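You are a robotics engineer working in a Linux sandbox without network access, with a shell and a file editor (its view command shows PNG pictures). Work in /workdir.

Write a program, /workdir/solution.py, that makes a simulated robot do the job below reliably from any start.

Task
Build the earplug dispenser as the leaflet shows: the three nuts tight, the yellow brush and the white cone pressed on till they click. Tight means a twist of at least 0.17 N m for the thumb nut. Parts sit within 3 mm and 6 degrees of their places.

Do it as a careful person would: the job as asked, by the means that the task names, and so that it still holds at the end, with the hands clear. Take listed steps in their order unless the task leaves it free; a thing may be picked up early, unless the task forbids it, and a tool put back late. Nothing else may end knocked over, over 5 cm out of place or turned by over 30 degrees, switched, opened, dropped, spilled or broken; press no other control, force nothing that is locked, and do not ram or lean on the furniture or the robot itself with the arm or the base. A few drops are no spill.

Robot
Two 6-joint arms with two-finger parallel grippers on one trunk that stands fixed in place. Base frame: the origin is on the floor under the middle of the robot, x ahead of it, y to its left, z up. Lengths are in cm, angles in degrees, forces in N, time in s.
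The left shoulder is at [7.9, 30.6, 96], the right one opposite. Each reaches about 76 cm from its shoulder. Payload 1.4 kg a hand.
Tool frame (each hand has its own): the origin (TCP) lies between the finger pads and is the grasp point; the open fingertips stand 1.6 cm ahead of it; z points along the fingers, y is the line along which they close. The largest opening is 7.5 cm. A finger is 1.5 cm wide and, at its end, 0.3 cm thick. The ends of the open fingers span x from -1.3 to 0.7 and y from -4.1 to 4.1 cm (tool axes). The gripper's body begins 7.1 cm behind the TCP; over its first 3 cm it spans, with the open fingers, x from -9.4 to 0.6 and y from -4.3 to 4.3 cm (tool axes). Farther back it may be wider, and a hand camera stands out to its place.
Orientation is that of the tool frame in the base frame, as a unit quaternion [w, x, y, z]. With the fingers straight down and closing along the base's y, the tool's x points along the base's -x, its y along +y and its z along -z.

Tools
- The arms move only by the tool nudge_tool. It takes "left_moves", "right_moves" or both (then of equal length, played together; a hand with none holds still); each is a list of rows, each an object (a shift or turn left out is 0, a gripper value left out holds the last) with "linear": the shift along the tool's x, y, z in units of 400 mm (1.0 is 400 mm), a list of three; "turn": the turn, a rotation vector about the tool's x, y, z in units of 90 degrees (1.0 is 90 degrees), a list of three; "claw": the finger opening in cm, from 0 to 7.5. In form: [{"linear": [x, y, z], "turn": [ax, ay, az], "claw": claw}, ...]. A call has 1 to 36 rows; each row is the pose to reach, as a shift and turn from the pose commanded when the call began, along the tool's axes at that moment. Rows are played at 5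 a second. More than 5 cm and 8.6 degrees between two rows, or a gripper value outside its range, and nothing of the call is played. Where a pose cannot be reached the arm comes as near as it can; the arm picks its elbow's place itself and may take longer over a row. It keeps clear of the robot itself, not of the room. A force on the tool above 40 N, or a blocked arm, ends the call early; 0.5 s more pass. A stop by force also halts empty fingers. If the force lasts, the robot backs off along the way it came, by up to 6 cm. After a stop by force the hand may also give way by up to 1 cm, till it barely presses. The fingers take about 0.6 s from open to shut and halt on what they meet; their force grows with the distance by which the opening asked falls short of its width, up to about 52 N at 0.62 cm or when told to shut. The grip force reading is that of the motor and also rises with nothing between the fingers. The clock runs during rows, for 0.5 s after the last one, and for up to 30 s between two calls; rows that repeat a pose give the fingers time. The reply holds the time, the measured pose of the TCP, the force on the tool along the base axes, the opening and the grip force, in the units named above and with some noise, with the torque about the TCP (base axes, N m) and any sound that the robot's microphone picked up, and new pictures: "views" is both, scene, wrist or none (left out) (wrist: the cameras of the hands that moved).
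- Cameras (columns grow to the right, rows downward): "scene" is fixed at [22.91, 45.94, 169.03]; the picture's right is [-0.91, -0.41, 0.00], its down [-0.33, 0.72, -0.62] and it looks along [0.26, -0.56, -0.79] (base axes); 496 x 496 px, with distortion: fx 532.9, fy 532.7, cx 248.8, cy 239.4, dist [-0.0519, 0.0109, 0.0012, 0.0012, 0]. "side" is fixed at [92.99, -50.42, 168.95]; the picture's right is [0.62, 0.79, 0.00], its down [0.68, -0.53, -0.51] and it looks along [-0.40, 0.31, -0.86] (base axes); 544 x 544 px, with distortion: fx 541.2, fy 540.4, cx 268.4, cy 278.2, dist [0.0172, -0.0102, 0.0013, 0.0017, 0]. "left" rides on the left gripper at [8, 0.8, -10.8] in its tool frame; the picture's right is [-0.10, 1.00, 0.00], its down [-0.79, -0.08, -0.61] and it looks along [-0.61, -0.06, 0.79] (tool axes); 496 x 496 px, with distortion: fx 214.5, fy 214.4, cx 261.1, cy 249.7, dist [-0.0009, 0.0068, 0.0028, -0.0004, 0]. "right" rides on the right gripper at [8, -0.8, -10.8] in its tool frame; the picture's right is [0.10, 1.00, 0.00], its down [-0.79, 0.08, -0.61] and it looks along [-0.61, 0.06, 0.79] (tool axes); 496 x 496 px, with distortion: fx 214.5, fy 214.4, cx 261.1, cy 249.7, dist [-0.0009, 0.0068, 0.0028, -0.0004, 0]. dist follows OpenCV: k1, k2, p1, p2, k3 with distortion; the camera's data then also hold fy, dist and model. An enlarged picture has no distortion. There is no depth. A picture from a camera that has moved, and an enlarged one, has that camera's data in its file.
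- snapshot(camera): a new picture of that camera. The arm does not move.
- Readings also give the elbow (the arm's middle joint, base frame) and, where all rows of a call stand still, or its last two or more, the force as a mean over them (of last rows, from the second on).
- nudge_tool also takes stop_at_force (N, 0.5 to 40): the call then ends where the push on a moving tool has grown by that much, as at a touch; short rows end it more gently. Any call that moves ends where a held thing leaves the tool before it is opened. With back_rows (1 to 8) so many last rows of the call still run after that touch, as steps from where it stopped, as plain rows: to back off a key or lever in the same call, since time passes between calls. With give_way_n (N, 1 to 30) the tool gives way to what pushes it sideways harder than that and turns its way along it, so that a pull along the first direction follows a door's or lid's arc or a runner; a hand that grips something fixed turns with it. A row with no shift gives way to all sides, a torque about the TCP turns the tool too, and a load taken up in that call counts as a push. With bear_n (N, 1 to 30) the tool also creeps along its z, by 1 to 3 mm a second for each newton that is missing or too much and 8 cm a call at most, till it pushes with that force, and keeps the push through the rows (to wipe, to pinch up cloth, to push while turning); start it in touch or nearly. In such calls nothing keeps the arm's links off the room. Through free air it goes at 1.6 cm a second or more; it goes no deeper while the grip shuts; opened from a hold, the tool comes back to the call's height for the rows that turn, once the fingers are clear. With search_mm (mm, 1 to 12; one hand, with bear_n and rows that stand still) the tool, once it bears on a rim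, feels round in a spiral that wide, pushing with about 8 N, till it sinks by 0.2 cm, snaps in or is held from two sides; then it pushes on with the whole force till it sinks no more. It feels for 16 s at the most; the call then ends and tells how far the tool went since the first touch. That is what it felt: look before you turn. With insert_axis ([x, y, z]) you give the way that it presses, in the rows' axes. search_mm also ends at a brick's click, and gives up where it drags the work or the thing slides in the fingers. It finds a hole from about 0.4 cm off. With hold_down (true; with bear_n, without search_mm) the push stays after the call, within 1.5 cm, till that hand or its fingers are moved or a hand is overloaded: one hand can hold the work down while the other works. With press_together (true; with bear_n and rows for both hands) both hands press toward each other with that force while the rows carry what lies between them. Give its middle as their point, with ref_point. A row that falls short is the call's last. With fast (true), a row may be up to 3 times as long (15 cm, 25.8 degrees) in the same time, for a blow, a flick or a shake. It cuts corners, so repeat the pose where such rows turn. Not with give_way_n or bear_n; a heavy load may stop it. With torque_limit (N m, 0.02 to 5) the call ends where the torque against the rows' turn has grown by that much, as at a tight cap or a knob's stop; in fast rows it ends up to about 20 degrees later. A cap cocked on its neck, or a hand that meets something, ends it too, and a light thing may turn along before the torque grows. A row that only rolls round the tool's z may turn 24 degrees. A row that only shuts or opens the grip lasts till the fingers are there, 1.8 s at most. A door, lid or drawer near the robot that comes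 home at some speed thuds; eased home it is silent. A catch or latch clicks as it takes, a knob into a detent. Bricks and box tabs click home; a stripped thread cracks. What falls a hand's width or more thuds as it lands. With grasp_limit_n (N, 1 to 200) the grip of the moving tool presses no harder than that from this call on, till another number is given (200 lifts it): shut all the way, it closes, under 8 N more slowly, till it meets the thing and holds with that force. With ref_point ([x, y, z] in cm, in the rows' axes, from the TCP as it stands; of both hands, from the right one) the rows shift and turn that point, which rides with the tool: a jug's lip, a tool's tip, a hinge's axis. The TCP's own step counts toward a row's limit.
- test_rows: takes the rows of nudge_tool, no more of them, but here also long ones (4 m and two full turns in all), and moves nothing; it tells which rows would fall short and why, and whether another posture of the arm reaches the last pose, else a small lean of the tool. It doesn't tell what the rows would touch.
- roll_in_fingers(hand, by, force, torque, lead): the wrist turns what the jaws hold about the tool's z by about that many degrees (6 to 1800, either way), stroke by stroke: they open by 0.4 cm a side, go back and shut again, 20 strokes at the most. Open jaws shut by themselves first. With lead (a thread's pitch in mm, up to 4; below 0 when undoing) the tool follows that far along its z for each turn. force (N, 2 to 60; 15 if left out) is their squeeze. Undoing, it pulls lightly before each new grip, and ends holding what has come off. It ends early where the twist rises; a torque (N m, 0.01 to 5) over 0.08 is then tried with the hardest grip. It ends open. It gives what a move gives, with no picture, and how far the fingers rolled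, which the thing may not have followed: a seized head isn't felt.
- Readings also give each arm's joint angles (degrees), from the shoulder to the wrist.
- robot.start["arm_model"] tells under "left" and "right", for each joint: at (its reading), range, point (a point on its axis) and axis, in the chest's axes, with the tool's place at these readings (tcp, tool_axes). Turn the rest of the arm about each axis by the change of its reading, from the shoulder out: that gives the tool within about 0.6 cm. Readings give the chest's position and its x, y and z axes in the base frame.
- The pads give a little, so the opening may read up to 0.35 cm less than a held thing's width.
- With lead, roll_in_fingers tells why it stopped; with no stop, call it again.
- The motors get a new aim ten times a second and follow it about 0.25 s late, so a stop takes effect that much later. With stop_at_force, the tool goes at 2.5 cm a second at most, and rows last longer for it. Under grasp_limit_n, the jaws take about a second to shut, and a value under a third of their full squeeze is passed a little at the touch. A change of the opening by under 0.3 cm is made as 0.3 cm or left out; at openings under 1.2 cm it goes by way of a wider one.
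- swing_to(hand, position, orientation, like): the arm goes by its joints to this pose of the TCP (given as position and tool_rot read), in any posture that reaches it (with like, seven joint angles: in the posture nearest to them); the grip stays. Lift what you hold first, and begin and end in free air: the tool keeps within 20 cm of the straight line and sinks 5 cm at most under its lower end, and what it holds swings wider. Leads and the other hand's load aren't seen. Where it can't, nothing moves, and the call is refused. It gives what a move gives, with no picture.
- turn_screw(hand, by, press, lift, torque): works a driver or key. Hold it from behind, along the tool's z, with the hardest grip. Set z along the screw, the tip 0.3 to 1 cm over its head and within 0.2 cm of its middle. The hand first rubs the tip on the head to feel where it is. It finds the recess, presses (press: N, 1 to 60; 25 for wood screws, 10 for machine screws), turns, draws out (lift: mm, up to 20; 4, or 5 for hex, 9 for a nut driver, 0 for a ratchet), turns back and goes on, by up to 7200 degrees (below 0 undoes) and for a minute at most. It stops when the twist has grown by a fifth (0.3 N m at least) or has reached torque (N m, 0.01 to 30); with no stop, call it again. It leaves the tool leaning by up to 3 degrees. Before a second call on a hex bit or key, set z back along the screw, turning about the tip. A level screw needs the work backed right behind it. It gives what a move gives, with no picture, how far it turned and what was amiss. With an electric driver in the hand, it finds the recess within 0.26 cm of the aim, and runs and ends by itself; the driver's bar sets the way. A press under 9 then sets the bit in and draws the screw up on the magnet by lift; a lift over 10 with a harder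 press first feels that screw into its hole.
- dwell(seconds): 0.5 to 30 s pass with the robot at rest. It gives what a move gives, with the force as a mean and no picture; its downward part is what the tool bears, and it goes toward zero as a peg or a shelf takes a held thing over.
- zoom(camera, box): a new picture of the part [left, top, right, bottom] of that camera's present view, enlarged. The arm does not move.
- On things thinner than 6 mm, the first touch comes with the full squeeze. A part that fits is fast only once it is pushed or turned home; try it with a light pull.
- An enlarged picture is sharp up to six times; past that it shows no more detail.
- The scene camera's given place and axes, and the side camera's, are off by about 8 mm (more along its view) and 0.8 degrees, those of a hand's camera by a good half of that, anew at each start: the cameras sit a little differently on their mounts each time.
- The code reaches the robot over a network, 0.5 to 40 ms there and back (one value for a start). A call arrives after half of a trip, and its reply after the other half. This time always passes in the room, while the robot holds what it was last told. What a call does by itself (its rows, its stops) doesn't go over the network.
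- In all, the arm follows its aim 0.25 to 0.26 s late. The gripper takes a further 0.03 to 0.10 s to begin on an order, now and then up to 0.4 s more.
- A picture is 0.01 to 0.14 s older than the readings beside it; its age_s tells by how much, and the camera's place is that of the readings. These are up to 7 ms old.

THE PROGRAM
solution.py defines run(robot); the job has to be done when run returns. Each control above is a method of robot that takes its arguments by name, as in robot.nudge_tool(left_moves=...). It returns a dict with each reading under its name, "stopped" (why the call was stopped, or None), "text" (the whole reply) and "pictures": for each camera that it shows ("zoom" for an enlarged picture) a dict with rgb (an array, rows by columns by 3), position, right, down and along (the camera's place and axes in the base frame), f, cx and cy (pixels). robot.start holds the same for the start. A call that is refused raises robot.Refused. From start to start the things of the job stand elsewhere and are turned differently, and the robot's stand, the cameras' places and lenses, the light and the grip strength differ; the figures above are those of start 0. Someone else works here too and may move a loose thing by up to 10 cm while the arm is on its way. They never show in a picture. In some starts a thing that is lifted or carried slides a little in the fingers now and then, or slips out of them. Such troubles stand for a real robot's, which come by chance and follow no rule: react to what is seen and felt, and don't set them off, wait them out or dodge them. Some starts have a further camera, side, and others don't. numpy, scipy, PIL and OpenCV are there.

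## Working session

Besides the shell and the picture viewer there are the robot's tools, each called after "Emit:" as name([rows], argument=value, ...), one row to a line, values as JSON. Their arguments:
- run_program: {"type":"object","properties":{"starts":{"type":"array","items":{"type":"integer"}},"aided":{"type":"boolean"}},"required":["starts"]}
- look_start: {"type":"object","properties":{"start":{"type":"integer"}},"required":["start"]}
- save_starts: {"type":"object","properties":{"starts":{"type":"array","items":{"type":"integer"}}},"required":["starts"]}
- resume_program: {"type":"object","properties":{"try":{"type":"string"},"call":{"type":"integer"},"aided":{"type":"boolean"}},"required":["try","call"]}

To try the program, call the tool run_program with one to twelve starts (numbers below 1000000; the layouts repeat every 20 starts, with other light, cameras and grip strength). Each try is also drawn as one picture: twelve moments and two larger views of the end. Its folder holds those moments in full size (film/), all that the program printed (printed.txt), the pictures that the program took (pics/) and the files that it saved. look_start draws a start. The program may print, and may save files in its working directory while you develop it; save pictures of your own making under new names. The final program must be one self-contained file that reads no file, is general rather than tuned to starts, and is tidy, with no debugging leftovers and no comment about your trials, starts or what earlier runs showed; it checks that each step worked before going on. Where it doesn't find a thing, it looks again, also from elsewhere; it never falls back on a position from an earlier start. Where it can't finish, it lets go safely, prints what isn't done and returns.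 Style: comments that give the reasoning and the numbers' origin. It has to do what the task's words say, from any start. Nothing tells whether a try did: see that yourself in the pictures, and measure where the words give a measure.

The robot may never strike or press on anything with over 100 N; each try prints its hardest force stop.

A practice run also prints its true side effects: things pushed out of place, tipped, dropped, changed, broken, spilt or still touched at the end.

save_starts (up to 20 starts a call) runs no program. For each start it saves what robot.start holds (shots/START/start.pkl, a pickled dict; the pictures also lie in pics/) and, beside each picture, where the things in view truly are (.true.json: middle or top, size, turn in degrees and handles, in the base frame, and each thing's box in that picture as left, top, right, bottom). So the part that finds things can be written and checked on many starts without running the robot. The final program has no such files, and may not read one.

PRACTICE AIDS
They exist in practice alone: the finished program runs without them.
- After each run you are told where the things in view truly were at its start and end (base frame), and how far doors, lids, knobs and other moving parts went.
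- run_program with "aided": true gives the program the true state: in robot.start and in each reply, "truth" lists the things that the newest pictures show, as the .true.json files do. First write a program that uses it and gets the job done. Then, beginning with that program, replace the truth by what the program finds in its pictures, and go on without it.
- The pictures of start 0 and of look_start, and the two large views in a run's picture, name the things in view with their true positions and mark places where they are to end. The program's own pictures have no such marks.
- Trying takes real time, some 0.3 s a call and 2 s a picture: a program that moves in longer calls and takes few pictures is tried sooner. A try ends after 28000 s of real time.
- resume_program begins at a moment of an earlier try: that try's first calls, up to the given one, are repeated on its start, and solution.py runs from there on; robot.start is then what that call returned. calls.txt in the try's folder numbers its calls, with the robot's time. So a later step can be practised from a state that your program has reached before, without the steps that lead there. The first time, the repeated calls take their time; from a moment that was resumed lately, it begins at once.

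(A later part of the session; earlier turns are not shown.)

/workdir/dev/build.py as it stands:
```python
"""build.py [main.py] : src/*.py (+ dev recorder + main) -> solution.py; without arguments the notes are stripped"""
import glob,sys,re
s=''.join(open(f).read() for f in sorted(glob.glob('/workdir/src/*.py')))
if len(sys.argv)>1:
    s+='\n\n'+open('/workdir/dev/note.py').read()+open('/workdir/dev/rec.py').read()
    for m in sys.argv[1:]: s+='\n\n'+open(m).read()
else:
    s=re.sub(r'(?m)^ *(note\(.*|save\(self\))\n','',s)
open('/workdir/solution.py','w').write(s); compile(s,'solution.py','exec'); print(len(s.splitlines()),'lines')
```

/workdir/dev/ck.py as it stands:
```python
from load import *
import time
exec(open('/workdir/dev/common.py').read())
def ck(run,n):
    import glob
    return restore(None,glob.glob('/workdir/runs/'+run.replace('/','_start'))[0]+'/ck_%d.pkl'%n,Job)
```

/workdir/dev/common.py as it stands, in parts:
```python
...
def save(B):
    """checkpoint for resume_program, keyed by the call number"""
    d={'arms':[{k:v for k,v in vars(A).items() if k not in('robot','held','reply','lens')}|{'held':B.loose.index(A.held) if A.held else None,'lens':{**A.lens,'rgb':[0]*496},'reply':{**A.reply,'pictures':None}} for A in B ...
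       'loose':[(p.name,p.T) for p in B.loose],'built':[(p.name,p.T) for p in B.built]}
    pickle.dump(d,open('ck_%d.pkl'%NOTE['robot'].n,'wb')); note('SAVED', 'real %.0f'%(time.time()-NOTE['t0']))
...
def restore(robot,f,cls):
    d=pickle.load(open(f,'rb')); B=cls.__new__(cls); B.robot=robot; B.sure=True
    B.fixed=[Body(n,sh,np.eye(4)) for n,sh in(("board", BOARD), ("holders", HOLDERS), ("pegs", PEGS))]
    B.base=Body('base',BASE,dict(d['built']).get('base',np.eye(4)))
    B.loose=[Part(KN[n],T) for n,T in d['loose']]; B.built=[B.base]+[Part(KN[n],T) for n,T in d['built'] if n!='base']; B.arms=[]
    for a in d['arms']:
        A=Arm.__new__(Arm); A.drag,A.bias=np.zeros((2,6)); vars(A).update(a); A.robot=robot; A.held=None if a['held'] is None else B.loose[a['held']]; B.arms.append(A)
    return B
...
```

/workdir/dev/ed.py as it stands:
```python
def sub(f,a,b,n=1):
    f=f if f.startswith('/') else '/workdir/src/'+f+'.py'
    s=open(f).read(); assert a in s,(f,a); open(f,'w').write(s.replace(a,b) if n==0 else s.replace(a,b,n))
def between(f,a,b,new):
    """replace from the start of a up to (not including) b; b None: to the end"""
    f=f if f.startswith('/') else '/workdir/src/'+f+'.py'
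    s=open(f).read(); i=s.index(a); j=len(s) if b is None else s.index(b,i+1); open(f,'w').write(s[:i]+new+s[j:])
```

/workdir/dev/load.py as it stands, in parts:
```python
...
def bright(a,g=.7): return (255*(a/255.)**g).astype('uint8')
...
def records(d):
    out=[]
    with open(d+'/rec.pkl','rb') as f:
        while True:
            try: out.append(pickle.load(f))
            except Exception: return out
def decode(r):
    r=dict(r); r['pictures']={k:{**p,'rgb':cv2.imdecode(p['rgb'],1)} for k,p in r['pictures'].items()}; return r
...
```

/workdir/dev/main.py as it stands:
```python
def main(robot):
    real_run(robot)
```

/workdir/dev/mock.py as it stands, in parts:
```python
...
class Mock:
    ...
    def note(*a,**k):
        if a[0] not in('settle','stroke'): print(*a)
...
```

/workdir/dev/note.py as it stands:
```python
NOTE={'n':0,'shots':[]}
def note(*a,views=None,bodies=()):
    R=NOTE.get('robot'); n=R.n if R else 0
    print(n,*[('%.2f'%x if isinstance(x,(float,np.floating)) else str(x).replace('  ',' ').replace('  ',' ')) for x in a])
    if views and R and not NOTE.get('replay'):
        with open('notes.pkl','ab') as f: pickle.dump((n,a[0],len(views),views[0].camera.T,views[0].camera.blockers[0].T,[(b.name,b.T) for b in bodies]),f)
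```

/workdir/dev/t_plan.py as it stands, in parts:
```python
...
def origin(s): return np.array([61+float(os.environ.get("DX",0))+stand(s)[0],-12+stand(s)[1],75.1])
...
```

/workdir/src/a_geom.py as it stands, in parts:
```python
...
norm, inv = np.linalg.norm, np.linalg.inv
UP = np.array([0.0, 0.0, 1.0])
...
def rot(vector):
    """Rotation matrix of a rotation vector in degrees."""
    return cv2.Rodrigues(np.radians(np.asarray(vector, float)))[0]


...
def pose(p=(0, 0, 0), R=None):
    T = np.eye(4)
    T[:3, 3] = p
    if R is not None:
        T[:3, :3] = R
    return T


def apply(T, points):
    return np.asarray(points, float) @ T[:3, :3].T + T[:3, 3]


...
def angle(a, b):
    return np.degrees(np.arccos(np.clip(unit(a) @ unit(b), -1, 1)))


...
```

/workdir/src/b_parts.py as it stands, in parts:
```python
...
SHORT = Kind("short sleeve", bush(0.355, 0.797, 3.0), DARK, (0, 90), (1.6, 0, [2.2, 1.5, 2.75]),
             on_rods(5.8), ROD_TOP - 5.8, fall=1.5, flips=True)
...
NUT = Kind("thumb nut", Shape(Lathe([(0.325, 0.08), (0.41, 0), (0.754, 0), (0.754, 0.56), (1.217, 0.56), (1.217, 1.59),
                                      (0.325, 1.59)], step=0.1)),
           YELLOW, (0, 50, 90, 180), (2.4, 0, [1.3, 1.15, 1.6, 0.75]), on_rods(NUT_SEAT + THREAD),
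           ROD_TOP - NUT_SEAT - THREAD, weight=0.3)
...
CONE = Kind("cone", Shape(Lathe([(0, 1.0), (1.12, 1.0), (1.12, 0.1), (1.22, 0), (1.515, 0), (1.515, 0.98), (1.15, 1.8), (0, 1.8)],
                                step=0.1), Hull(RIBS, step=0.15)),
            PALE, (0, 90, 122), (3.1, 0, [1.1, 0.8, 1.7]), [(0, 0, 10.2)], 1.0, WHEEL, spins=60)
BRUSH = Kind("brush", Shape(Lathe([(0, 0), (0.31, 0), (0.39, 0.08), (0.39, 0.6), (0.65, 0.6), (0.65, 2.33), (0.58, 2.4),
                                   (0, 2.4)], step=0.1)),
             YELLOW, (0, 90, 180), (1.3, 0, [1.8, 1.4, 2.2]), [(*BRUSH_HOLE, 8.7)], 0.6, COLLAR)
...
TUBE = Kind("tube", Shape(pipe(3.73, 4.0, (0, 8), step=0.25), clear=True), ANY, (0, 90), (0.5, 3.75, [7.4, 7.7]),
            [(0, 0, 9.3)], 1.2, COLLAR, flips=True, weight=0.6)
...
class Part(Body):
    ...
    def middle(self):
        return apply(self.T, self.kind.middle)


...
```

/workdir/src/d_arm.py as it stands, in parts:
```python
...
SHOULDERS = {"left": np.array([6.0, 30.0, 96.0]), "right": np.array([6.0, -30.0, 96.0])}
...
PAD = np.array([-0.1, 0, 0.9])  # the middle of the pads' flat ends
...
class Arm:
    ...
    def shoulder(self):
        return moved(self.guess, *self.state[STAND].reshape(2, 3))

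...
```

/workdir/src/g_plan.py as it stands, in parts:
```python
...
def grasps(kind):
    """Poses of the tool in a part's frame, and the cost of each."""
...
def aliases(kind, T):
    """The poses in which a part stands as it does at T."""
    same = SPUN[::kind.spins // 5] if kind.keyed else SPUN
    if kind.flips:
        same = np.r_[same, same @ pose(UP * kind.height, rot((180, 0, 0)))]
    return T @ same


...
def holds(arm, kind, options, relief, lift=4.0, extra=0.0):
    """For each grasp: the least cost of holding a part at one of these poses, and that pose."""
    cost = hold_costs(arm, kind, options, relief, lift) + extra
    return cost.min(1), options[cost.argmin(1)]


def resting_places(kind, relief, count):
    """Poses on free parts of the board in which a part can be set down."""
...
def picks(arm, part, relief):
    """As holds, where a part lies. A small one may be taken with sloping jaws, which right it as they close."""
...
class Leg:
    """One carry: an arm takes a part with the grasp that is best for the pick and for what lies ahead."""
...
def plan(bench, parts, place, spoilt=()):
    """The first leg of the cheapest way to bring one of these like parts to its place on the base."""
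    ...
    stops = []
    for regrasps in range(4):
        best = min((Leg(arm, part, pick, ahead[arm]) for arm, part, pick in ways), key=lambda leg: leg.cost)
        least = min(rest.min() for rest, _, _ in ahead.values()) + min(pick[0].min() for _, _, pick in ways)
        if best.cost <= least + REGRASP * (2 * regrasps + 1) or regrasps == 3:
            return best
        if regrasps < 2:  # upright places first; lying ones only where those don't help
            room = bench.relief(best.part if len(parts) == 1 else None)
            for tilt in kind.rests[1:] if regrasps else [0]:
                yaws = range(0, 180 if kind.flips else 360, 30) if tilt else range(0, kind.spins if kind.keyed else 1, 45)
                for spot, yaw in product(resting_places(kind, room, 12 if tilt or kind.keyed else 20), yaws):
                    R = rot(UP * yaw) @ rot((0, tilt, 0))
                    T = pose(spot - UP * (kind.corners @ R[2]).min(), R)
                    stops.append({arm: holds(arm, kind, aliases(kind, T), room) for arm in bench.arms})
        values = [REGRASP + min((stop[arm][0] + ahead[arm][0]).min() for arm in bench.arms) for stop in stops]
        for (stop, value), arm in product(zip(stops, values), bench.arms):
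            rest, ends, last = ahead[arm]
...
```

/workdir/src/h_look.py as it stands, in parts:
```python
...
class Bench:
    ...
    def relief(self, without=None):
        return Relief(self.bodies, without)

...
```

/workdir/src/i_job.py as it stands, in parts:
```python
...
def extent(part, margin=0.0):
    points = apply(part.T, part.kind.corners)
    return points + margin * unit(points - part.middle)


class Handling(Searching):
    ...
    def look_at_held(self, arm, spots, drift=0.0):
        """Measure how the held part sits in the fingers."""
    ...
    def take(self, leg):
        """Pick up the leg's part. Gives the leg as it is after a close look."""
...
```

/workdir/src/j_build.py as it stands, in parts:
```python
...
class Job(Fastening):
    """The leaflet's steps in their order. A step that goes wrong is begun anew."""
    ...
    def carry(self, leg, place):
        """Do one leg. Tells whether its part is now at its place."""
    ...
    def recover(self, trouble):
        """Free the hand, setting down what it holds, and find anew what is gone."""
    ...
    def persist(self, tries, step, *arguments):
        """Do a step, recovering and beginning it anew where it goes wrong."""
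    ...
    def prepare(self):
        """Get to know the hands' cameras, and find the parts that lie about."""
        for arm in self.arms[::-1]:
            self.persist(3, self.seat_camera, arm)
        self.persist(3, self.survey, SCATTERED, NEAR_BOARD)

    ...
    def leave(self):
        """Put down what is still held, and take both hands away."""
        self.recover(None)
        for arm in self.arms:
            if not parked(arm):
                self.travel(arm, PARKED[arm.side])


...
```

```bash
cd /workdir/dev && pkill -f t_rests; cat > s_.py <<'E'
from ed import *
sub('g_plan','for tilt in kind.rests[1:] if regrasps else [0]:','for tilt in [tilt for tilt in kind.rests if 0 < tilt <= 90] if regrasps else [0]:')
E
python s_.py; cat > s_.py <<'E'
from why import *
B=ck('034/183',873); p=[p for p in B.loose if p.kind is NUT][0]
p.T=pose((-3.75,-11.8,1.59),rot((180,0,0)))
for i in range(4):
    t=time.time(); L=plan(B,[p],np.array(NUT.places[2])); print(L.cost,L.last,L.arm.side,L.goal[:3,3],angle(L.goal[:3,2],UP),[angle((T@L.grasp)[:3,2],-UP) for T in (L.start,L.goal)],apply(L.grasp,PAD),time.time()-t,flush=True)
    p.T=L.goal
    if L.last or np.isinf(L.cost): break
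import resource; print(resource.getrusage(0).ru_maxrss//1000)
E
timeout 500 python s_.py | head
```

```text
6.9054569808206585 False right [-17.   -21.     1.22] 90.0 [np.float64(27.999999999999996), np.float64(62.4618426359707)] [-0.   -0.39  0.56] 81.40684866905212
0.5258992228476687 True right [-1.94 -6.03  9.92] 0.0 [np.float64(7.804389890437674), np.float64(83.99999999999999)] [0.  0.  1.3] 0.683711051940918
263
```

```bash
cd /workdir && cat > dev/m_flip.py <<'E'
def main(robot):
    J=Job(robot); J.prepare(); save(J)
    def test(part):
        kind=part.kind
        for _ in range(2):
          try:
            J.leg=plan(J,[part],np.array(kind.places[-1])); note('LEG',kind.name,J.leg.cost,J.leg.last)
            J.leg=leg=J.take(J.leg); A=leg.arm
            J.look_at_held(A,[extent(part,.7)])
            J.recover(None); return
          except Trouble as t:
            note('TROUBLE',t); J.recover(t)
            part=max((p for p in J.loose if p.kind is kind),key=lambda p:p.middle[0])
    for kind in (NUT,TUBE,SHORT,CONE,BRUSH):
        part=max((p for p in J.loose if p.kind is kind),key=lambda p:p.middle[0])
        if part.middle[0]>11: test(part)
    save(J)
    def flip(part,tilt):
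        kind=part.kind; room=J.relief(part); A=J.arms[0]; H=[]
        for spot,yaw in product(resting_places(kind,room,8),range(0,360,30) if tilt<180 else [0]):
            R=rot(UP*yaw)@rot((0,tilt,0)); T=pose(spot-UP*(kind.corners@R[2]).min(),R)
            if spot[1]<5: H.append(holds(A,kind,aliases(kind,T),room))
        C=np.array([h[0] for h in H]); E=np.array([h[1] for h in H]); k=C.argmin(0); i=np.arange(C.shape[1])
        J.leg=Leg(A,part,picks(A,part,room),(C[k,i]+grasps(kind)[1],E[k,i],np.zeros(len(i),bool))); note('FLIP',tilt,J.leg.cost)
        J.carry(J.leg,None)
    part=min((p for p in J.loose if p.kind is NUT and p.T[2,2]>.9),key=lambda p:norm(p.middle[:2]-(-10,-20)))
    try:
        flip(part,90); flip(part,180)
    except Trouble as t:
        note('TROUBLE',t); J.recover(t); part=[p for p in J.loose if p.kind is NUT][-1]
    save(J)
    global plan
    old=plan; others=[p for p in J.loose if p.kind is NUT and p is not part]
    plan=lambda b,parts,*a: old(b,[p for p in parts if p not in others],*a)
    J.persist(4,J.bring,NUT,np.array(NUT.places[2]),[],[0]); note('DONE')
    J.leave()
E
python dev/build.py dev/common.py dev/m_flip.py
```

```text
2356 lines
```

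Emit:
run_program(starts=[199,195,183,172], aided=true)

```text
start 199: the program ran to its end; ended at 156 s after 106 calls; force stops 0; side effects: none; picture: runs/038_start199/film.png
truly, at the start (base frame, cm): catch cup middle [46.5, 3.0, 76.4], turned -90.0 degrees; long sleeve middle [40.0, 11.4, 76.2], turned -80.0 degrees; long sleeve middle [59.5, 30.7, 76.2], turned -52.0 degrees; long sleeve middle [67.8, 29.1, 76.2], turned 72.0 degrees; axle plate middle [62.6, 7.0, 77.1], turned -90.0 degrees; glide ring middle [54.0, 20.5, 76.2], turned -90.0 degrees; dosing wheel middle [65.0, 20.0, 77.5], turned -90.0 degrees; short sleeve middle [47.3, -14.8, 76.6], turned 116.0 degrees; short sleeve middle [46.2, -19.9, 76.6], turned 8.0 degrees; short sleeve middle [53.6, -35.7, 76.6], turned -113.0 degrees; collar plate middle [62.6, -30.5, 76.0], turned -90.0 degrees; hopper tube middle [66.4, -51.3, 78.9], turned -49.0 degrees; hopper lid middle [55.0, -44.5, 76.6], turned -90.0 degrees; sign card middle [45.0, -6.5, 77.2], turned -90.0 degrees; thumb nut middle [39.8, -18.5, 74.8], turned 165.0 degrees; thumb nut middle [74.0, -31.3, 74.8], turned 6.0 degrees
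truly, at the end (base frame, cm): catch cup middle [46.5, 3.0, 76.4], turned -90.0 degrees; long sleeve middle [40.0, 11.4, 76.2], turned -80.0 degrees; long sleeve middle [59.5, 30.7, 76.2], turned -52.0 degrees; long sleeve middle [67.8, 29.1, 76.2], turned 72.0 degrees; axle plate middle [62.6, 7.0, 77.1], turned -90.0 degrees; glide ring middle [54.0, 20.5, 76.2], turned -90.0 degrees; dosing wheel middle [65.0, 20.0, 77.5], turned -90.0 degrees; short sleeve middle [47.3, -14.8, 76.6], turned 116.0 degrees; short sleeve middle [46.2, -19.9, 76.6], turned 8.0 degrees; short sleeve middle [53.6, -35.7, 76.6], turned -113.0 degrees; collar plate middle [62.6, -30.5, 76.0], turned -90.0 degrees; hopper tube middle [66.4, -51.3, 78.9], turned -49.0 degrees; hopper lid middle [55.0, -44.5, 76.6], turned -90.0 degrees; sign card middle [45.0, -6.5, 77.2], turned -90.0 degrees; thumb nut middle [39.8, -18.5, 74.8], turned 165.0 degrees; thumb nut middle [79.0, -34.9, 74.8], turned 7.0 degrees
ile "solution.py", line 1774, in seek_base
    self.travel(arm, hand, 7)
    ~~~~~~~~~~~^^^^^^^^^^^^^^
  File "solution.py", line 1624, in travel
    self.travel(other, PARKED[other.side])
    ~~~~~~~~~~~^^^^^^^^^^^^^^^^^^^^^^^^^^^
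  File "solution.py", line 1631, in travel
    return arm.follow(rows, claws, clear=True)
           ~~~~~~~~~~^^^^^^^^^^^^^^^^^^^^^^^^^
  File "solution.py", line 970, in follow
    raise Trouble(reply["stopped"] or f"the {self.side} arm fell short")
<run_path>.Trouble: stopped in row 36 (right hand): the arm was blocked; the commanded pose is now the measured one
 real 377 {'zoom': (72, 92), 'swing_to': (3, 3), 'nudge_tool': (30, 122), 'dwell': (1, 3)}

start 195: the program ran to its end; ended at 404 s after 216 calls; force stops 0; side effects: none; picture: runs/038_start195/film.png
truly, at the start (base frame, cm): catch cup middle [46.5, -2.0, 76.4], turned -90.0 degrees; long sleeve middle [47.6, -8.6, 77.3], turned -125.0 degrees; long sleeve middle [48.2, 25.0, 76.2], turned 167.0 degrees; long sleeve middle [42.1, 19.2, 77.3], turned 33.0 degrees; axle plate middle [62.6, 2.0, 77.1], turned -90.0 degrees; glide ring middle [54.0, 15.5, 76.2], turned -90.0 degrees; dosing wheel middle [65.0, 15.0, 77.5], turned -90.0 degrees; short sleeve middle [74.8, -22.1, 75.5], turned -104.0 degrees; short sleeve middle [47.0, -19.4, 76.6], turned -20.0 degrees; short sleeve middle [50.5, -40.5, 76.6], turned -90.0 degrees; collar plate middle [62.6, -35.5, 76.0], turned -90.0 degrees; hopper tube middle [75.7, -47.3, 78.5], turned 166.0 degrees; hopper lid middle [56.4, -54.0, 76.6], turned 0.0 degrees; sign card middle [45.0, -11.5, 77.2], turned -90.0 degrees; thumb nut middle [45.7, -24.3, 75.9], turned 43.0 degrees; thumb nut middle [44.8, -35.5, 75.9], turned -90.0 degrees
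truly, at the end (base frame, cm): catch cup middle [46.5, -2.0, 76.4], turned -90.0 degrees; long sleeve middle [47.6, -8.6, 77.3], turned -125.0 degrees; long sleeve middle [48.2, 25.0, 76.2], turned 167.0 degrees; long sleeve middle [42.1, 19.2, 77.3], turned 33.0 degrees; axle plate middle [62.6, 2.0, 77.1], turned -90.0 degrees; glide ring middle [54.0, 15.5, 76.2], turned -90.0 degrees; dosing wheel middle [65.0, 15.0, 77.5], turned -90.0 degrees; short sleeve middle [53.2, 4.0, 76.6], turned -94.0 degrees; short sleeve middle [47.0, -19.4, 76.6], turned -20.0 degrees; short sleeve middle [50.5, -40.5, 76.6], turned -90.0 degrees; collar plate middle [62.6, -35.5, 76.0], turned -90.0 degrees; hopper tube middle [77.8, -54.6, 78.0], turned -176.0 degrees; hopper lid middle [56.4, -54.0, 76.6], turned 0.0 degrees; sign card middle [45.0, -11.5, 77.2], turned -90.0 degrees; thumb nut middle [45.7, -24.3, 75.9], turned 43.0 degrees; thumb nut middle [58.8, -23.2, 85.8], turned 100.0 degrees
 real 815 {'zoom': (102, 129), 'swing_to': (2, 2), 'nudge_tool': (112, 427)}

start 183: the program ran to its end; ended at 357 s after 210 calls; force stops 0; side effects: none; picture: runs/038_start183/film.png
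truly, at the start (base frame, cm): catch cup middle [46.5, -2.0, 76.4], turned -90.0 degrees; long sleeve middle [46.2, 24.9, 76.2], turned -94.0 degrees; long sleeve middle [63.9, 22.7, 76.2], turned 31.0 degrees; long sleeve middle [48.0, -15.3, 77.3], turned -32.0 degrees; axle plate middle [62.6, 2.0, 77.1], turned -90.0 degrees; glide ring middle [54.0, 15.5, 76.2], turned -90.0 degrees; dosing wheel middle [65.0, 15.0, 77.5], turned -90.0 degrees; short sleeve middle [74.4, -35.3, 75.5], turned 21.0 degrees; short sleeve middle [43.1, -25.0, 76.6], turned 132.0 degrees; short sleeve middle [50.5, -40.5, 76.6], turned -90.0 degrees; collar plate middle [62.6, -35.5, 76.0], turned -90.0 degrees; hopper tube middle [70.8, -55.8, 78.6], turned -6.0 degrees; hopper lid middle [43.6, -57.0, 76.2], turned -116.0 degrees; sign card middle [45.0, -11.5, 77.2], turned -90.0 degrees; thumb nut middle [47.0, -29.3, 75.9], turned 59.0 degrees; thumb nut middle [39.1, -19.5, 75.2], turned 85.0 degrees
truly, at the end (base frame, cm): catch cup middle [46.5, -2.0, 76.4], turned -90.0 degrees; long sleeve middle [46.2, 24.9, 76.2], turned -94.0 degrees; long sleeve middle [63.9, 22.7, 76.2], turned 31.0 degrees; long sleeve middle [48.0, -15.3, 77.3], turned -32.0 degrees; axle plate middle [62.6, 2.0, 77.1], turned -90.0 degrees; glide ring middle [54.0, 15.5, 76.2], turned -90.0 degrees; dosing wheel middle [65.0, 15.0, 77.5], turned -90.0 degrees; short sleeve middle [69.3, -30.0, 76.6], turned -4.0 degrees; short sleeve middle [43.1, -25.0, 76.6], turned 132.0 degrees; short sleeve middle [50.5, -40.5, 76.6], turned -90.0 degrees; collar plate middle [62.6, -35.5, 76.0], turned -90.0 degrees; hopper tube middle [70.8, -55.8, 78.6], turned -6.0 degrees; hopper lid middle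 [43.6, -57.0, 76.2], turned -116.0 degrees; sign card middle [45.0, -11.5, 77.2], turned -90.0 degrees; thumb nut middle [47.0, -29.3, 75.9], turned 59.0 degrees; thumb nut middle [39.1, -19.5, 75.2], turned 85.0 degrees
 real 718 {'zoom': (102, 130), 'swing_to': (3, 2), 'nudge_tool': (105, 400)}

start 172: the program ran to its end; ended at 426 s after 230 calls; force stops 0; side effects: none; picture: runs/038_start172/film.png
truly, at the start (base frame, cm): catch cup middle [46.5, 3.0, 76.4], turned -90.0 degrees; long sleeve middle [47.3, 28.5, 76.2], turned 116.0 degrees; long sleeve middle [52.7, 29.3, 76.2], turned -65.0 degrees; long sleeve middle [43.3, 19.1, 77.3], turned 56.0 degrees; axle plate middle [62.6, 7.0, 77.1], turned -90.0 degrees; glide ring middle [54.0, 20.5, 76.2], turned -90.0 degrees; dosing wheel middle [65.0, 20.0, 77.5], turned -90.0 degrees; short sleeve middle [44.1, -20.4, 76.6], turned -129.0 degrees; short sleeve middle [44.4, -31.2, 76.6], turned -45.0 degrees; short sleeve middle [50.5, -35.5, 76.6], turned -90.0 degrees; collar plate middle [62.6, -30.5, 76.0], turned -90.0 degrees; hopper tube middle [75.2, -46.0, 78.6], turned -90.0 degrees; hopper lid middle [55.3, -52.0, 76.2], turned 99.0 degrees; sign card middle [45.0, -6.5, 77.2], turned -90.0 degrees; thumb nut middle [43.8, -13.6, 75.9], turned -85.0 degrees; thumb nut middle [40.5, -35.5, 75.2], turned 83.0 degrees
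truly, at the end (base frame, cm): catch cup middle [46.5, 3.0, 76.4], turned -90.0 degrees; long sleeve middle [47.3, 28.5, 76.2], turned 116.0 degrees; long sleeve middle [52.7, 29.3, 76.2], turned -65.0 degrees; long sleeve middle [43.3, 19.1, 77.3], turned 56.0 degrees; axle plate middle [62.6, 7.0, 77.1], turned -90.0 degrees; glide ring middle [54.0, 20.5, 76.2], turned -90.0 degrees; dosing wheel middle [65.0, 20.0, 77.5], turned -90.0 degrees; short sleeve middle [44.1, -20.4, 76.6], turned -129.0 degrees; short sleeve middle [44.4, -31.2, 76.6], turned -45.0 degrees; short sleeve middle [50.5, -35.5, 76.6], turned -90.0 degrees; collar plate middle [62.6, -30.5, 76.0], turned -90.0 degrees; hopper tube middle [65.3, -43.1, 79.1], turned -82.0 degrees; hopper lid middle [55.3, -52.0, 76.2], turned 99.0 degrees; sign card middle [45.0, -6.5, 77.2], turned -90.0 degrees; thumb nut middle [43.8, -13.6, 75.9], turned -85.0 degrees; thumb nut middle [40.5, -35.5, 75.2], turned 83.0 degrees
 real 886 {'zoom': (106, 139), 'swing_to': (4, 4), 'nudge_tool': (118, 466), 'dwell': (2, 8)}
```

```bash
cd /workdir; sed -n '/SAVED/,$p' runs/038_start199/log.txt | cut -c1-200 | head -40; echo; sed -n '/SAVED/,$p' runs/038_start195/log.txt | grep -v settle | cut -c1-160 | head -90
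```

```text
84 SAVED real 311
84 LEG thumb nut 21.62 True
87 look right 0.00 0.79 2.95 [-0.07 0.08 0.04 -0.17 -0.12 0.22]
87 refit thumb nut 0.82 [ 13.07 -19.29 -1.15] 0.08
87 TROUBLE the thumb nut can't be reached
91 look right 0.00 0.77 1.95 [ 0. -0.05 -0.09 -0.02 0.04 -0.15]
94 look right 0.00 0.76 1.54 [ 0.01 0.03 -0.03 -0. -0.09 -0. ]
94 found thumb nut 0.62 [ 13.03 -19.3 -0.36] 0.10
94 LEG thumb nut 20.36 True
97 look right 0.00 0.79 1.72 [ 0.04 -0.06 0.04 -0.02 -0.12 -0.21]
97 refit thumb nut 0.80 [ 13.06 -19.3 -1.13] 0.02
100 look right 0.00 0.12 2.06 [-0. -0.13 -0.06 -0.12 0.02 -0.2 ]
103 look right 0.00 0.27 7.30 [-0.4 -0.04 -0.67 0.12 1.18 -0.22]
103 refit thumb nut 0.28 [ 12.64 -18.55 -1.06] 14.84
103 TROUBLE the thumb nut is not where it was seen
105 STOP ['stops so far: 1', 'stopped in row 36 (right hand): the arm was blocked; the commanded pose is now the measured one']
Traceback (most recent call last):
  File "solution.py", line 2328, in test
    J.leg=leg=J.take(J.leg); A=leg.arm
              ~~~~~~^^^^^^^
  File "solution.py", line 1882, in take
    raise Gone(f"the {kind.name} is not where it was seen")
<run_path>.Gone: the thumb nut is not where it was seen

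During handling of the above exception, another exception occurred:

Traceback (most recent call last):
  File "solution.py", line 2297, in run
    try: msg = main(R) or ''
               ~~~~^^^
  File "solution.py", line 2336, in main
    if part.middle[0]>11: test(part)
                          ~~~~^^^^^^
  File "solution.py", line 2332, in test
    note('TROUBLE',t); J.recover(t)
                       ~~~~~~~~~^^^
  File "solution.py", line 2191, in recover
    self.seek_base()
    ~~~~~~~~~~~~~~^^
  File "solution.py", line 1774, in seek_base

71 SAVED real 259
71 LEG tube 7.92 True
75 look right 0.00 0.78 0.64 [ 0.02 0.06 -0.08 0.03 0.06 0.06]
75 refit tube 0.13 [ 15.66 -29.02 -1.1 ] 0.04
75 TROUBLE the tube is not where it was seen
79 look right 0.00 0.77 0.97 [-0.04 0.05 -0.02 -0.02 0.04 0.05]
82 look right 0.00 0.79 2.25 [-0.07 -0.14 0.03 -0.11 0.01 -0.36]
82 found tube 0.46 [ 16.85 -37.61 2.93] 0.26
82 LEG tube inf True
85 look right 0.00 0.75 0.92 [-0.03 -0.06 -0.01 -0.03 0.04 -0.1 ]
85 refit tube 0.74 [ 16.91 -37.64 -1.12] 0.10
85 TROUBLE the tube can't be reached
89 look right 0.00 0.85 1.65 [-0.02 0.12 -0.02 0.07 0.07 0.21]
92 look right 0.00 0.80 1.49 [-0.08 -0.05 0.01 -0.01 0.11 -0.18]
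92 found tube 0.47 [ 16.84 -37.63 2.93] 0.22
92 LEG short sleeve 4.40 True
95 look right 0.00 0.75 1.62 [ 0.07 -0.09 0.01 -0. -0.09 0.04]
95 refit short sleeve 0.76 [13.89 -5.07 -1.14] 0.01
98 look right 0.00 0.81 1.34 [-0.02 -0.1 -0. -0.1 0.02 -0.06]
98 refit short sleeve 0.80 [13.87 -5.06 -1.12] 0.07
105 took short sleeve right 1.48 58.80 [0.09 0.08 0.07 0.31 0.16 0.18]
108 look right 0.00 0.80 1.41 [-0.02 0.09 0.01 0.04 0. 0.11]
108 held short sleeve 0.81 0.75 0.06 [-0.04 0.1 -0.05] [-2.37 1.38 3.51]
111 look right 0.00 0.53 3.15 [ 0.18 0.03 -0.19 -0.16 0.17 -0.23]
111 held short sleeve 0.77 0.72 0.06 [-0.05 0.1 -0.02] [-2.1 0.47 3.1 ]
112 down 0.58 [ 0.04 0.02 0.58 0.13 0.15 -0.09] [0.1, -0.5, -0.6]
113 down 0.09 [ 0.23 0.09 0.09 0.19 -0.53 -0.32] [-0.5, -1.0, -1.1]
115 SAVED real 407
115 FLIP 90 0.28
118 look right 0.00 0.73 3.51 [-0.06 -0.06 0.07 0.29 -0.03 -0.17]
118 refit thumb nut 0.77 [-16.17 -18.53 -0.04] 0.05
121 look right 0.00 0.69 2.53 [ 0.03 -0.05 0.04 0.01 -0.53 0.08]
121 refit thumb nut 0.63 [-16.26 -18.53 -0.04] 0.03
126 took thumb nut right 2.26 54.10 [-0.03 0.03 0.05 1.09 0.06 -0.87]
130 look right 0.00 0.62 2.43 [-0.13 0.04 -0.13 -0.05 0.32 -0.02]
130 held thumb nut 0.73 0.68 0.24 [-0.15 0. -0.02] [-0.29 -1.14 -0.16]
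131 down 0.44 [-0.01 -0.08 0.44 -0.2 0.05 -0.02] [-0.1, 0.3, -0.1]
132 down 0.11 [ 0.26 -0.12 0.12 -0.04 -0.66 -0.1 ] [-0.1, 0.1, 0.6]
134 FLIP 180 4.71
137 look right 0.00 0.70 2.54 [-0.04 -0.07 0.07 0.06 0. 0.06]
137 refit thumb nut 0.78 [-13.85 -12.58 1.17] 90.03
140 look right 0.00 0.68 2.51 [ 0.03 -0.05 0.08 0.2 -0.18 0.01]
140 refit thumb nut 0.69 [-13.89 -12.58 1.21] 89.90
149 took thumb nut right 2.26 57.30 [-0.08 -0.01 0.12 0.19 -0.06 -0.5 ]
153 look right 0.00 0.27 1.09 [ 0.03 -0.06 0.02 -0.19 -0.06 0.07]
153 held thumb nut 0.40 0.36 0.09 [0.11 0. 0.04] [-0. 2.41 0.03]
154 down 0.65 [ 0.07 -0.04 0.65 -0.18 -0.15 0.11] [-0.4, -0.8, 0.0]
155 down 0.32 [ 0.22 -0.29 0.32 -0.67 -0.6 -0.02] [0.2, -0.6, -0.6]
156 down 0.31 [ 0.13 -0.26 0.31 -1.08 -1.27 -0.18] [0.0, 1.2, 1.8]
159 SAVED real 562
159 LEG thumb nut right 6.14 False 268.80
162 look right 0.00 0.74 2.31 [-0.01 0.07 0.01 0.27 -0.05 0.13]
162 refit thumb nut 0.68 [-16.56 -31.28 1.54] 179.99
165 look right 0.00 0.62 2.21 [-0.03 0.12 -0.06 0.14 0.15 0.22]
165 refit thumb nut 0.64 [-16.43 -31.36 1.62] 179.85
175 took thumb nut right 2.26 57.40 [ 0.08 -0.03 0.03 0.21 0.26 0.15]
179 look right 0.00 0.61 1.66 [ 0.05 -0.06 0.04 -0.02 -0.22 -0.13]
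179 held thumb nut 0.61 0.57 0.07 [-0.06 0. -0.05] [ 0.14 0.58 -0.28]
180 down 0.48 [ 0.09 -0.03 0.49 -0.16 -0.13 -0.02] [0.2, 0.3, -1.0]
181 down -0.01 [ 0.01 0.02 -0.01 0.19 -0.29 -0.25] [0.3, -1.6, 0.2]
183 LEG thumb nut right 0.35 True 344.10
186 look right 0.00 0.75 1.73 [-0.02 0.02 0.04 0.06 0. 0.17]
186 refit thumb nut 0.55 [-17.08 -18.9 1.16] 89.93
189 look right 0.00 0.70 2.20 [ 0.02 -0.08 0.08 -0.09 -0.27 -0.16]
189 refit thumb nut 0.61 [-17.14 -18.85 1.17] 89.93
193 took thumb nut right 2.23 54.30 [-0. -0.06 0.01 0.02 -0.04 -0.03]
197 look right 0.00 0.69 1.76 [ 0.02 0.05 -0.05 -0.05 0.1 0.04]
197 held thumb nut 0.62 0.57 0.17 [ 0.06 -0. 0.07] [-0.16 -0.14 0.65]
203 look right 0.00 0.70 1.25 [ 0. 0.02 -0.03 0.06 -0.01 -0.02]
203 held thumb nut 0.64 0.58 0.16 [0.06 0. 0.07] [-0.08 -0.18 0.31]
204 sink [ 0.07 -0. 0.45] [0.8, 1.0, -0.7]
205 sink [-0. 0. -0.13] [0.6, 0.1, -1.1]
206 sink [ 0.01 -0.02 -0.23] [-1.2, -0.1, 1.5]
207 sink [ 0.01 -0.03 -0.51] [-0.6, 0.5, 1.8]
209 look right 0.00 0.70 2.07 [ 0.04 0.04 0.05 0.03 -0.18 0.01]
209 held thumb nut 0.62 0.56 0.13 [0.08 0.01 0.06] [-0.01 0.23 0.05]
209 engaged [ 0.03 0.02 -0.43]
209 down 0.73 [ 0.01 0. 0.73 -0.05 1.19 0.05] [-0.6, 0.5, 1.8]
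210 down 0.07 [ 0.07 0.03 0.07 -0.02 -0.02 -0.04] [0.4, 1.0, -0.3]
214 look right 0.00 0.74 1.15 [ 0.05 -0.12 -0.02 -0.03 0.05 0.02]
214 confirm thumb nut 0.70 [ 0.07 0.1 0.02 -0.19 -0.29 0. ]
214 DONE
```

View /workdir/runs/038_start199/film.png

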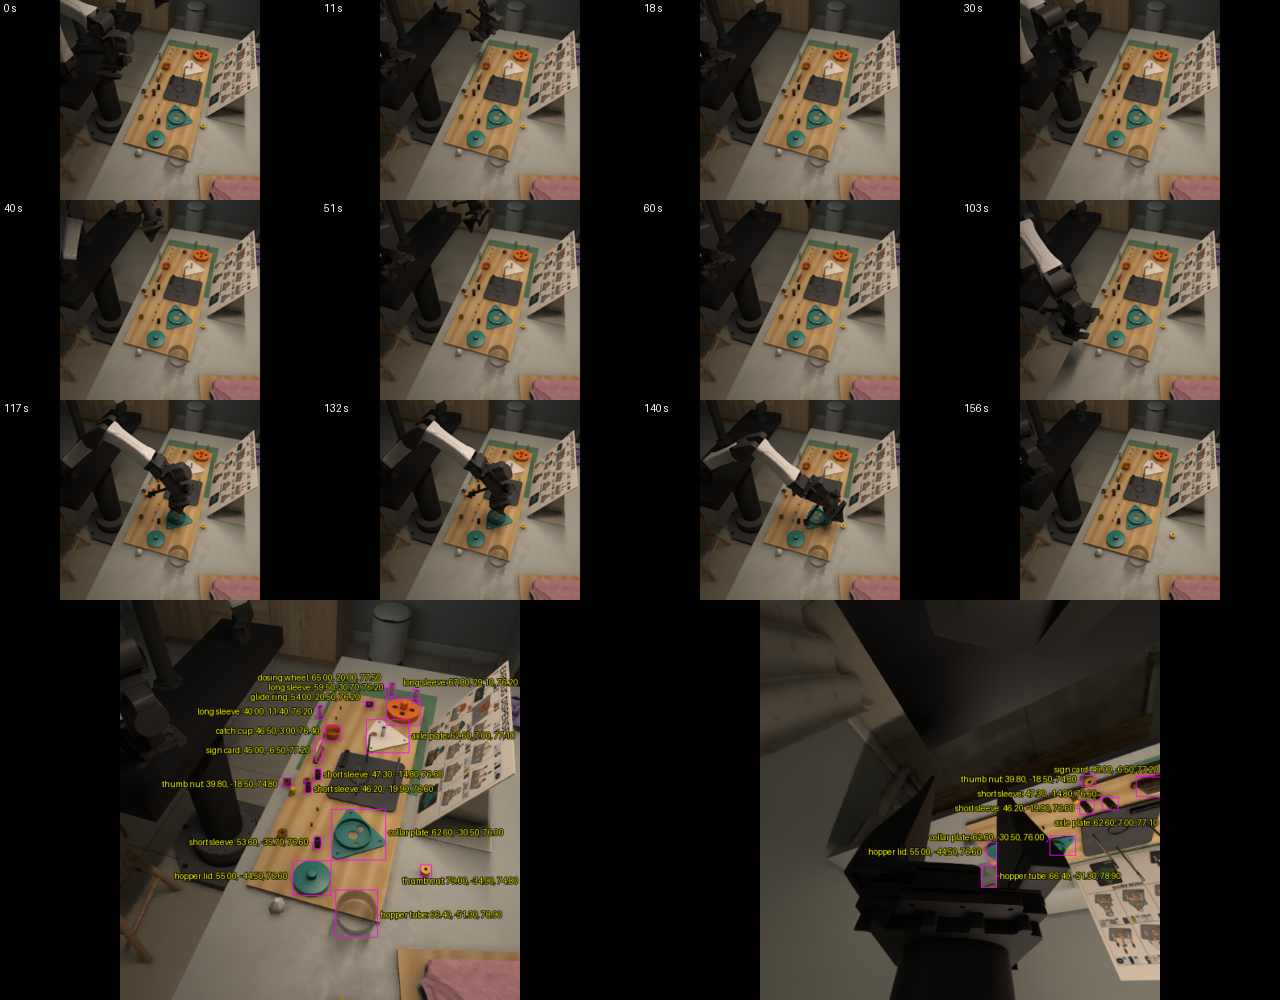

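```bash
cd /workdir/dev && cat > s_.py <<'E'
from load import *
R=records('/workdir/runs/038_start199')
ims=[]
for n in range(95,len(R)):
    name,kw,r=R[n][:3]
    if name=='zoom':
        ims.append(bright(decode(r)['pictures']['zoom']['rgb'])); print(n,name,kw['box'])
    else: print(n,name,len(kw.get('right_moves',[])),r['clock'],r['right_joint angles'],r['right_position'],r['right_ft_force'],r['chest position'],r['stopped'])
ims=[cv2.resize(i[::-1,::-1],(400,400)) for i in ims]
cv2.imwrite('/tmp/a.png',np.vstack([np.hstack(ims[0::2]),np.hstack(ims[1::2])])[...,::-1])
E
python s_.py; ls ../runs/038_start199/film; tail -12 ../runs/038_start199/calls.txt | cut -c1-150
```

```text
95 nudge_tool 13 132.2 [-1.1, 55.7, 0.0, 59.2, 33.7, 88.9, 0.1] [63.31, -30.74, 83.21] [2.6, -0.5, 1.1] [0.0, -0.0, 96.0] None
96 zoom [0.0, 0.0, 496.0, 496.0]
97 zoom [213.32284919402466, 150.00387017208902, 295.9895158606913, 232.6705368387557]
98 nudge_tool 31 139.9 [-3.4, 86.6, 0.0, 21.5, 28.1, 73.4, -28.6] [73.33, -31.22, 75.74] [5.3, -0.4, -2.1] [0.0, -0.0, 96.0] None
99 zoom [0.0, 0.0, 496.0, 496.0]
100 zoom [213.36663460915977, 159.00682394768452, 299.90183806884306, 245.54202740736778]
101 dwell 0 143.8 [-3.4, 85.8, 0.0, 22.2, 27.6, 73.4, -28.6] [73.48, -31.22, 76.2] [4.8, 0.5, -2.3] [0.0, -0.0, 96.0] None
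102 zoom [0.0, 0.0, 496.0, 496.0]
103 zoom [208.73735017544425, 164.6954999955846, 294.40903603529716, 250.36718585543753]
104 nudge_tool 11 147.1 [-3.4, 80.2, 0.0, 23.8, 32.0, 73.4, -28.6] [73.14, -31.2, 80.56] [-0.8, 0.1, 0.6] [0.0, -0.0, 96.0] None
105 nudge_tool 36 155.5 [-30.4, -14.3, 0.0, 108.0, 82.9, 88.9, -0.3] [21.09, -38.51, 101.74] [-1.0, 0.2, -2.1] [0.0, -0.0, 96.0] stopped in row 36 (right hand): the arm was blocked; the commanded pose is now the measured one
106 swing_to 0 156.2 [-30.4, -14.2, 0.0, 109.7, 82.8, 88.8, -0.3] [20.67, -38.22, 101.09] [-1.6, 1.3, -2.5] [0.0, -0.0, 96.0] None
00_0s.png
01_11s.png
02_18s.png
03_30s.png
04_40s.png
05_51s.png
06_60s.png
07_103s.png
08_117s.png
09_132s.png
10_140s.png
11_156s.png
95 132.2 s nudge_tool
96 132.2 s zoom
97 132.4 s zoom
98 139.9 s nudge_tool
99 139.9 s zoom
100 140.2 s zoom
101 143.8 s dwell
102 143.8 s zoom
103 144.0 s zoom
104 147.1 s nudge_tool
105 155.5 s nudge_tool
106 156.2 s swing_to
```

View /tmp/a.png

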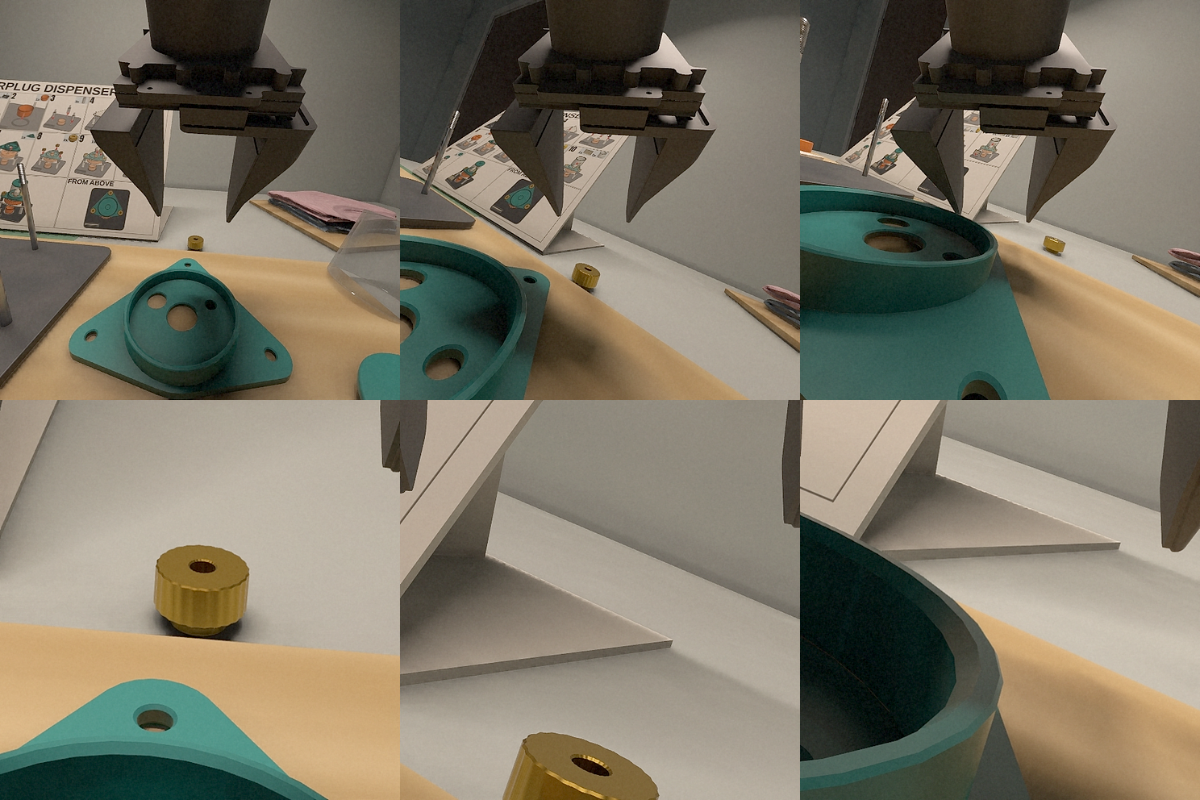

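```bash
cd /workdir/dev && cat > s_.py <<'E'
from ck import *
import glob
from t_plan import origin
for d in sorted(glob.glob('/workdir/runs/03[048]_*'))+sorted(glob.glob('/workdir/runs/02[89]_*')):
    f=sorted(glob.glob(d+'/ck_*.pkl'),key=lambda f:int(f.split('ck_')[1][:-4])); s=int(d.split('start')[1])
    if not f: continue
    o=d[14:]+' L%d'%(s%20)
    for g in (f[0],f[-1]):
        B=restore(None,g,Job)
        for A in B.arms: o+=' '+str(A.shoulder[:3,3]+origin(s)-SHOULDERS[A.side])
        o+=' |'
    print(o)
a=[cv2.imread('/workdir/runs/038_start199/film/'+n) for n in('09_132s.png','10_140s.png','11_156s.png')]
cv2.imwrite('/tmp/a.png',bright(np.hstack(a),.5))
E
python s_.py
```

```text
030_start162 L2 [-0.24 -0.17 -0.05] [ 0.59  0.46 -0.23] | [-0.1  -0.08 -0.04] [ 0.88  0.47 -0.14] |
030_start164 L4 [-0.47 -0.46  0.21] [-0.56  0.23  0.11] | [-0.38 -0.34  0.11] [-0.09  0.09 -0.16] |
030_start167 L7 [-0.57  0.07  0.13] [-1.45  0.18  0.35] | [-0.52  0.16 -0.04] [-1.15  0.05  0.08] |
030_start169 L9 [0.59 0.3  0.04] [-1.88  0.1   0.31] | [ 0.69  0.37 -0.39] [-1.88  0.1   0.31] |
030_start172 L12 [ 0.5   0.18 -0.26] [-1.34  0.46  0.43] | [ 0.56  0.21 -0.29] [-1.03  0.29  0.05] |
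030_start173 L13 [ 0.86 -0.22  0.02] [0.57 0.44 0.04] | [ 0.94 -0.1  -0.17] [ 0.98  0.36 -0.17] |
030_start175 L15 [-1.06 -0.18  0.03] [-1.18  0.45  0.28] | [-1.11 -0.1   0.05] [-0.92  0.53  0.18] |
030_start179 L19 [-3.04 -0.04  0.45] [-0.28  0.02 -0.15] | [-2.95  0.03  0.5 ] [-0.13 -0.03 -0.09] |
034_start183 L3 [-1.1   0.25 -0.03] [0.38 0.56 0.33] | [-1.01  0.32 -0.08] [ 0.41  0.32 -0.07] |
034_start185 L5 [-0.3  -0.53  0.06] [-2.12 -0.48  0.5 ] | [-0.3  -0.48 -0.12] [-1.92 -0.56  0.32] |
034_start188 L8 [-0.24  0.12 -0.  ] [-0.33  0.1   0.3 ] | [-0.11  0.19 -0.1 ] [ 0.1  -0.01 -0.11] |
034_start189 L9 [ 0.68  0.37 -0.05] [-1.96  0.08  0.29] | [ 0.73  0.36 -0.38] [-1.96  0.08  0.29] |
034_start192 L12 [ 0.59  0.2  -0.26] [-1.1   0.35  0.14] | [ 0.59  0.29 -0.35] [-0.87  0.28  0.01] |
034_start195 L15 [-1.15 -0.18  0.13] [-1.19  0.46  0.39] | [-1.14 -0.11  0.06] [-1.17  0.33  0.28] |
034_start196 L16 [ 1.43 -0.24 -0.04] [-0.88 -0.14 -0.01] | [ 1.56 -0.2  -0.52] [-0.79 -0.18 -0.01] |
034_start199 L19 [-3.03 -0.05  0.85] [-0.52  0.    0.12] | [-2.93  0.13  0.48] [-0.03 -0.04 -0.16] |
038_start172 L12 [ 0.45  0.14 -0.1 ] [-1.36  0.44  0.5 ] | [ 0.46  0.26 -0.33] [-1.36  0.44  0.5 ] |
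038_start183 L3 [-1.02  0.27 -0.02] [0.37 0.53 0.28] | [-1.01  0.32 -0.02] [0.37 0.53 0.28] |
038_start195 L15 [-1.1  -0.17  0.15] [-1.18  0.39  0.23] | [-1.16 -0.08  0.05] [-1.18  0.39  0.23] |
038_start199 L19 [-2.95 -0.03  0.8 ] [-0.53  0.05  0.2 ] | [-2.95 -0.03  0.8 ] [-0.53  0.05  0.2 ] |
028_start143 L3 [-1.01  0.35 -0.14] [0.43 0.3  0.03] | [-1.02  0.36 -0.13] [ 0.63  0.35 -0.09] |
028_start146 L6 [ 0.1   0.11 -0.28] [0.62 0.15 0.  ] | [ 0.11  0.12 -0.37] [ 0.69  0.11 -0.06] |
028_start151 L11 [ 0.51 -0.08 -0.2 ] [ 1.31  0.34 -0.16] | [ 0.58 -0.04 -0.16] [ 1.6   0.35 -0.37] |
028_start152 L12 [ 0.45  0.24 -0.29] [-1.2   0.34  0.16] | [ 0.52  0.3  -0.23] [-0.88  0.29  0.  ] |
029_start147 L7 [-0.6   0.07  0.17] [-1.42  0.22  0.42] | [-0.59  0.17 -0.01] [-1.05  0.11  0.07] |
029_start149 L9 [0.62 0.31 0.01] [-1.9   0.04  0.25] | [ 0.74  0.37 -0.31] [-1.9   0.04  0.25] |
029_start150 L10 [ 0.26 -0.17  0.2 ] [-0.48 -0.24 -0.03] | [ 0.32 -0.01 -0.21] [-0.31 -0.2   0.01] |
029_start153 L13 [ 0.88 -0.21 -0.09] [0.53 0.47 0.23] | [ 0.95 -0.16 -0.19] [ 0.8   0.26 -0.21] |
029_start154 L14 [ 0.38  0.02 -0.03] [-1.78  0.14 -0.16] | [ 0.4   0.17 -0.07] [-1.84  0.18  0.06] |
029_start155 L15 [-1.12 -0.14  0.24] [-1.3   0.46  0.5 ] | [-1.03 -0.11  0.05] [-1.3   0.46  0.5 ] |
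029_start157 L17 [ 0.26 -0.24  0.05] [-1.55  0.09  0.36] | [ 0.34 -0.12 -0.11] [-1.24 -0.06  0.08] |
029_start158 L18 [ 0.79  0.17 -0.16] [ 1.16  0.27 -0.07] | [ 0.87  0.2  -0.12] [ 1.24  0.27 -0.21] |
```

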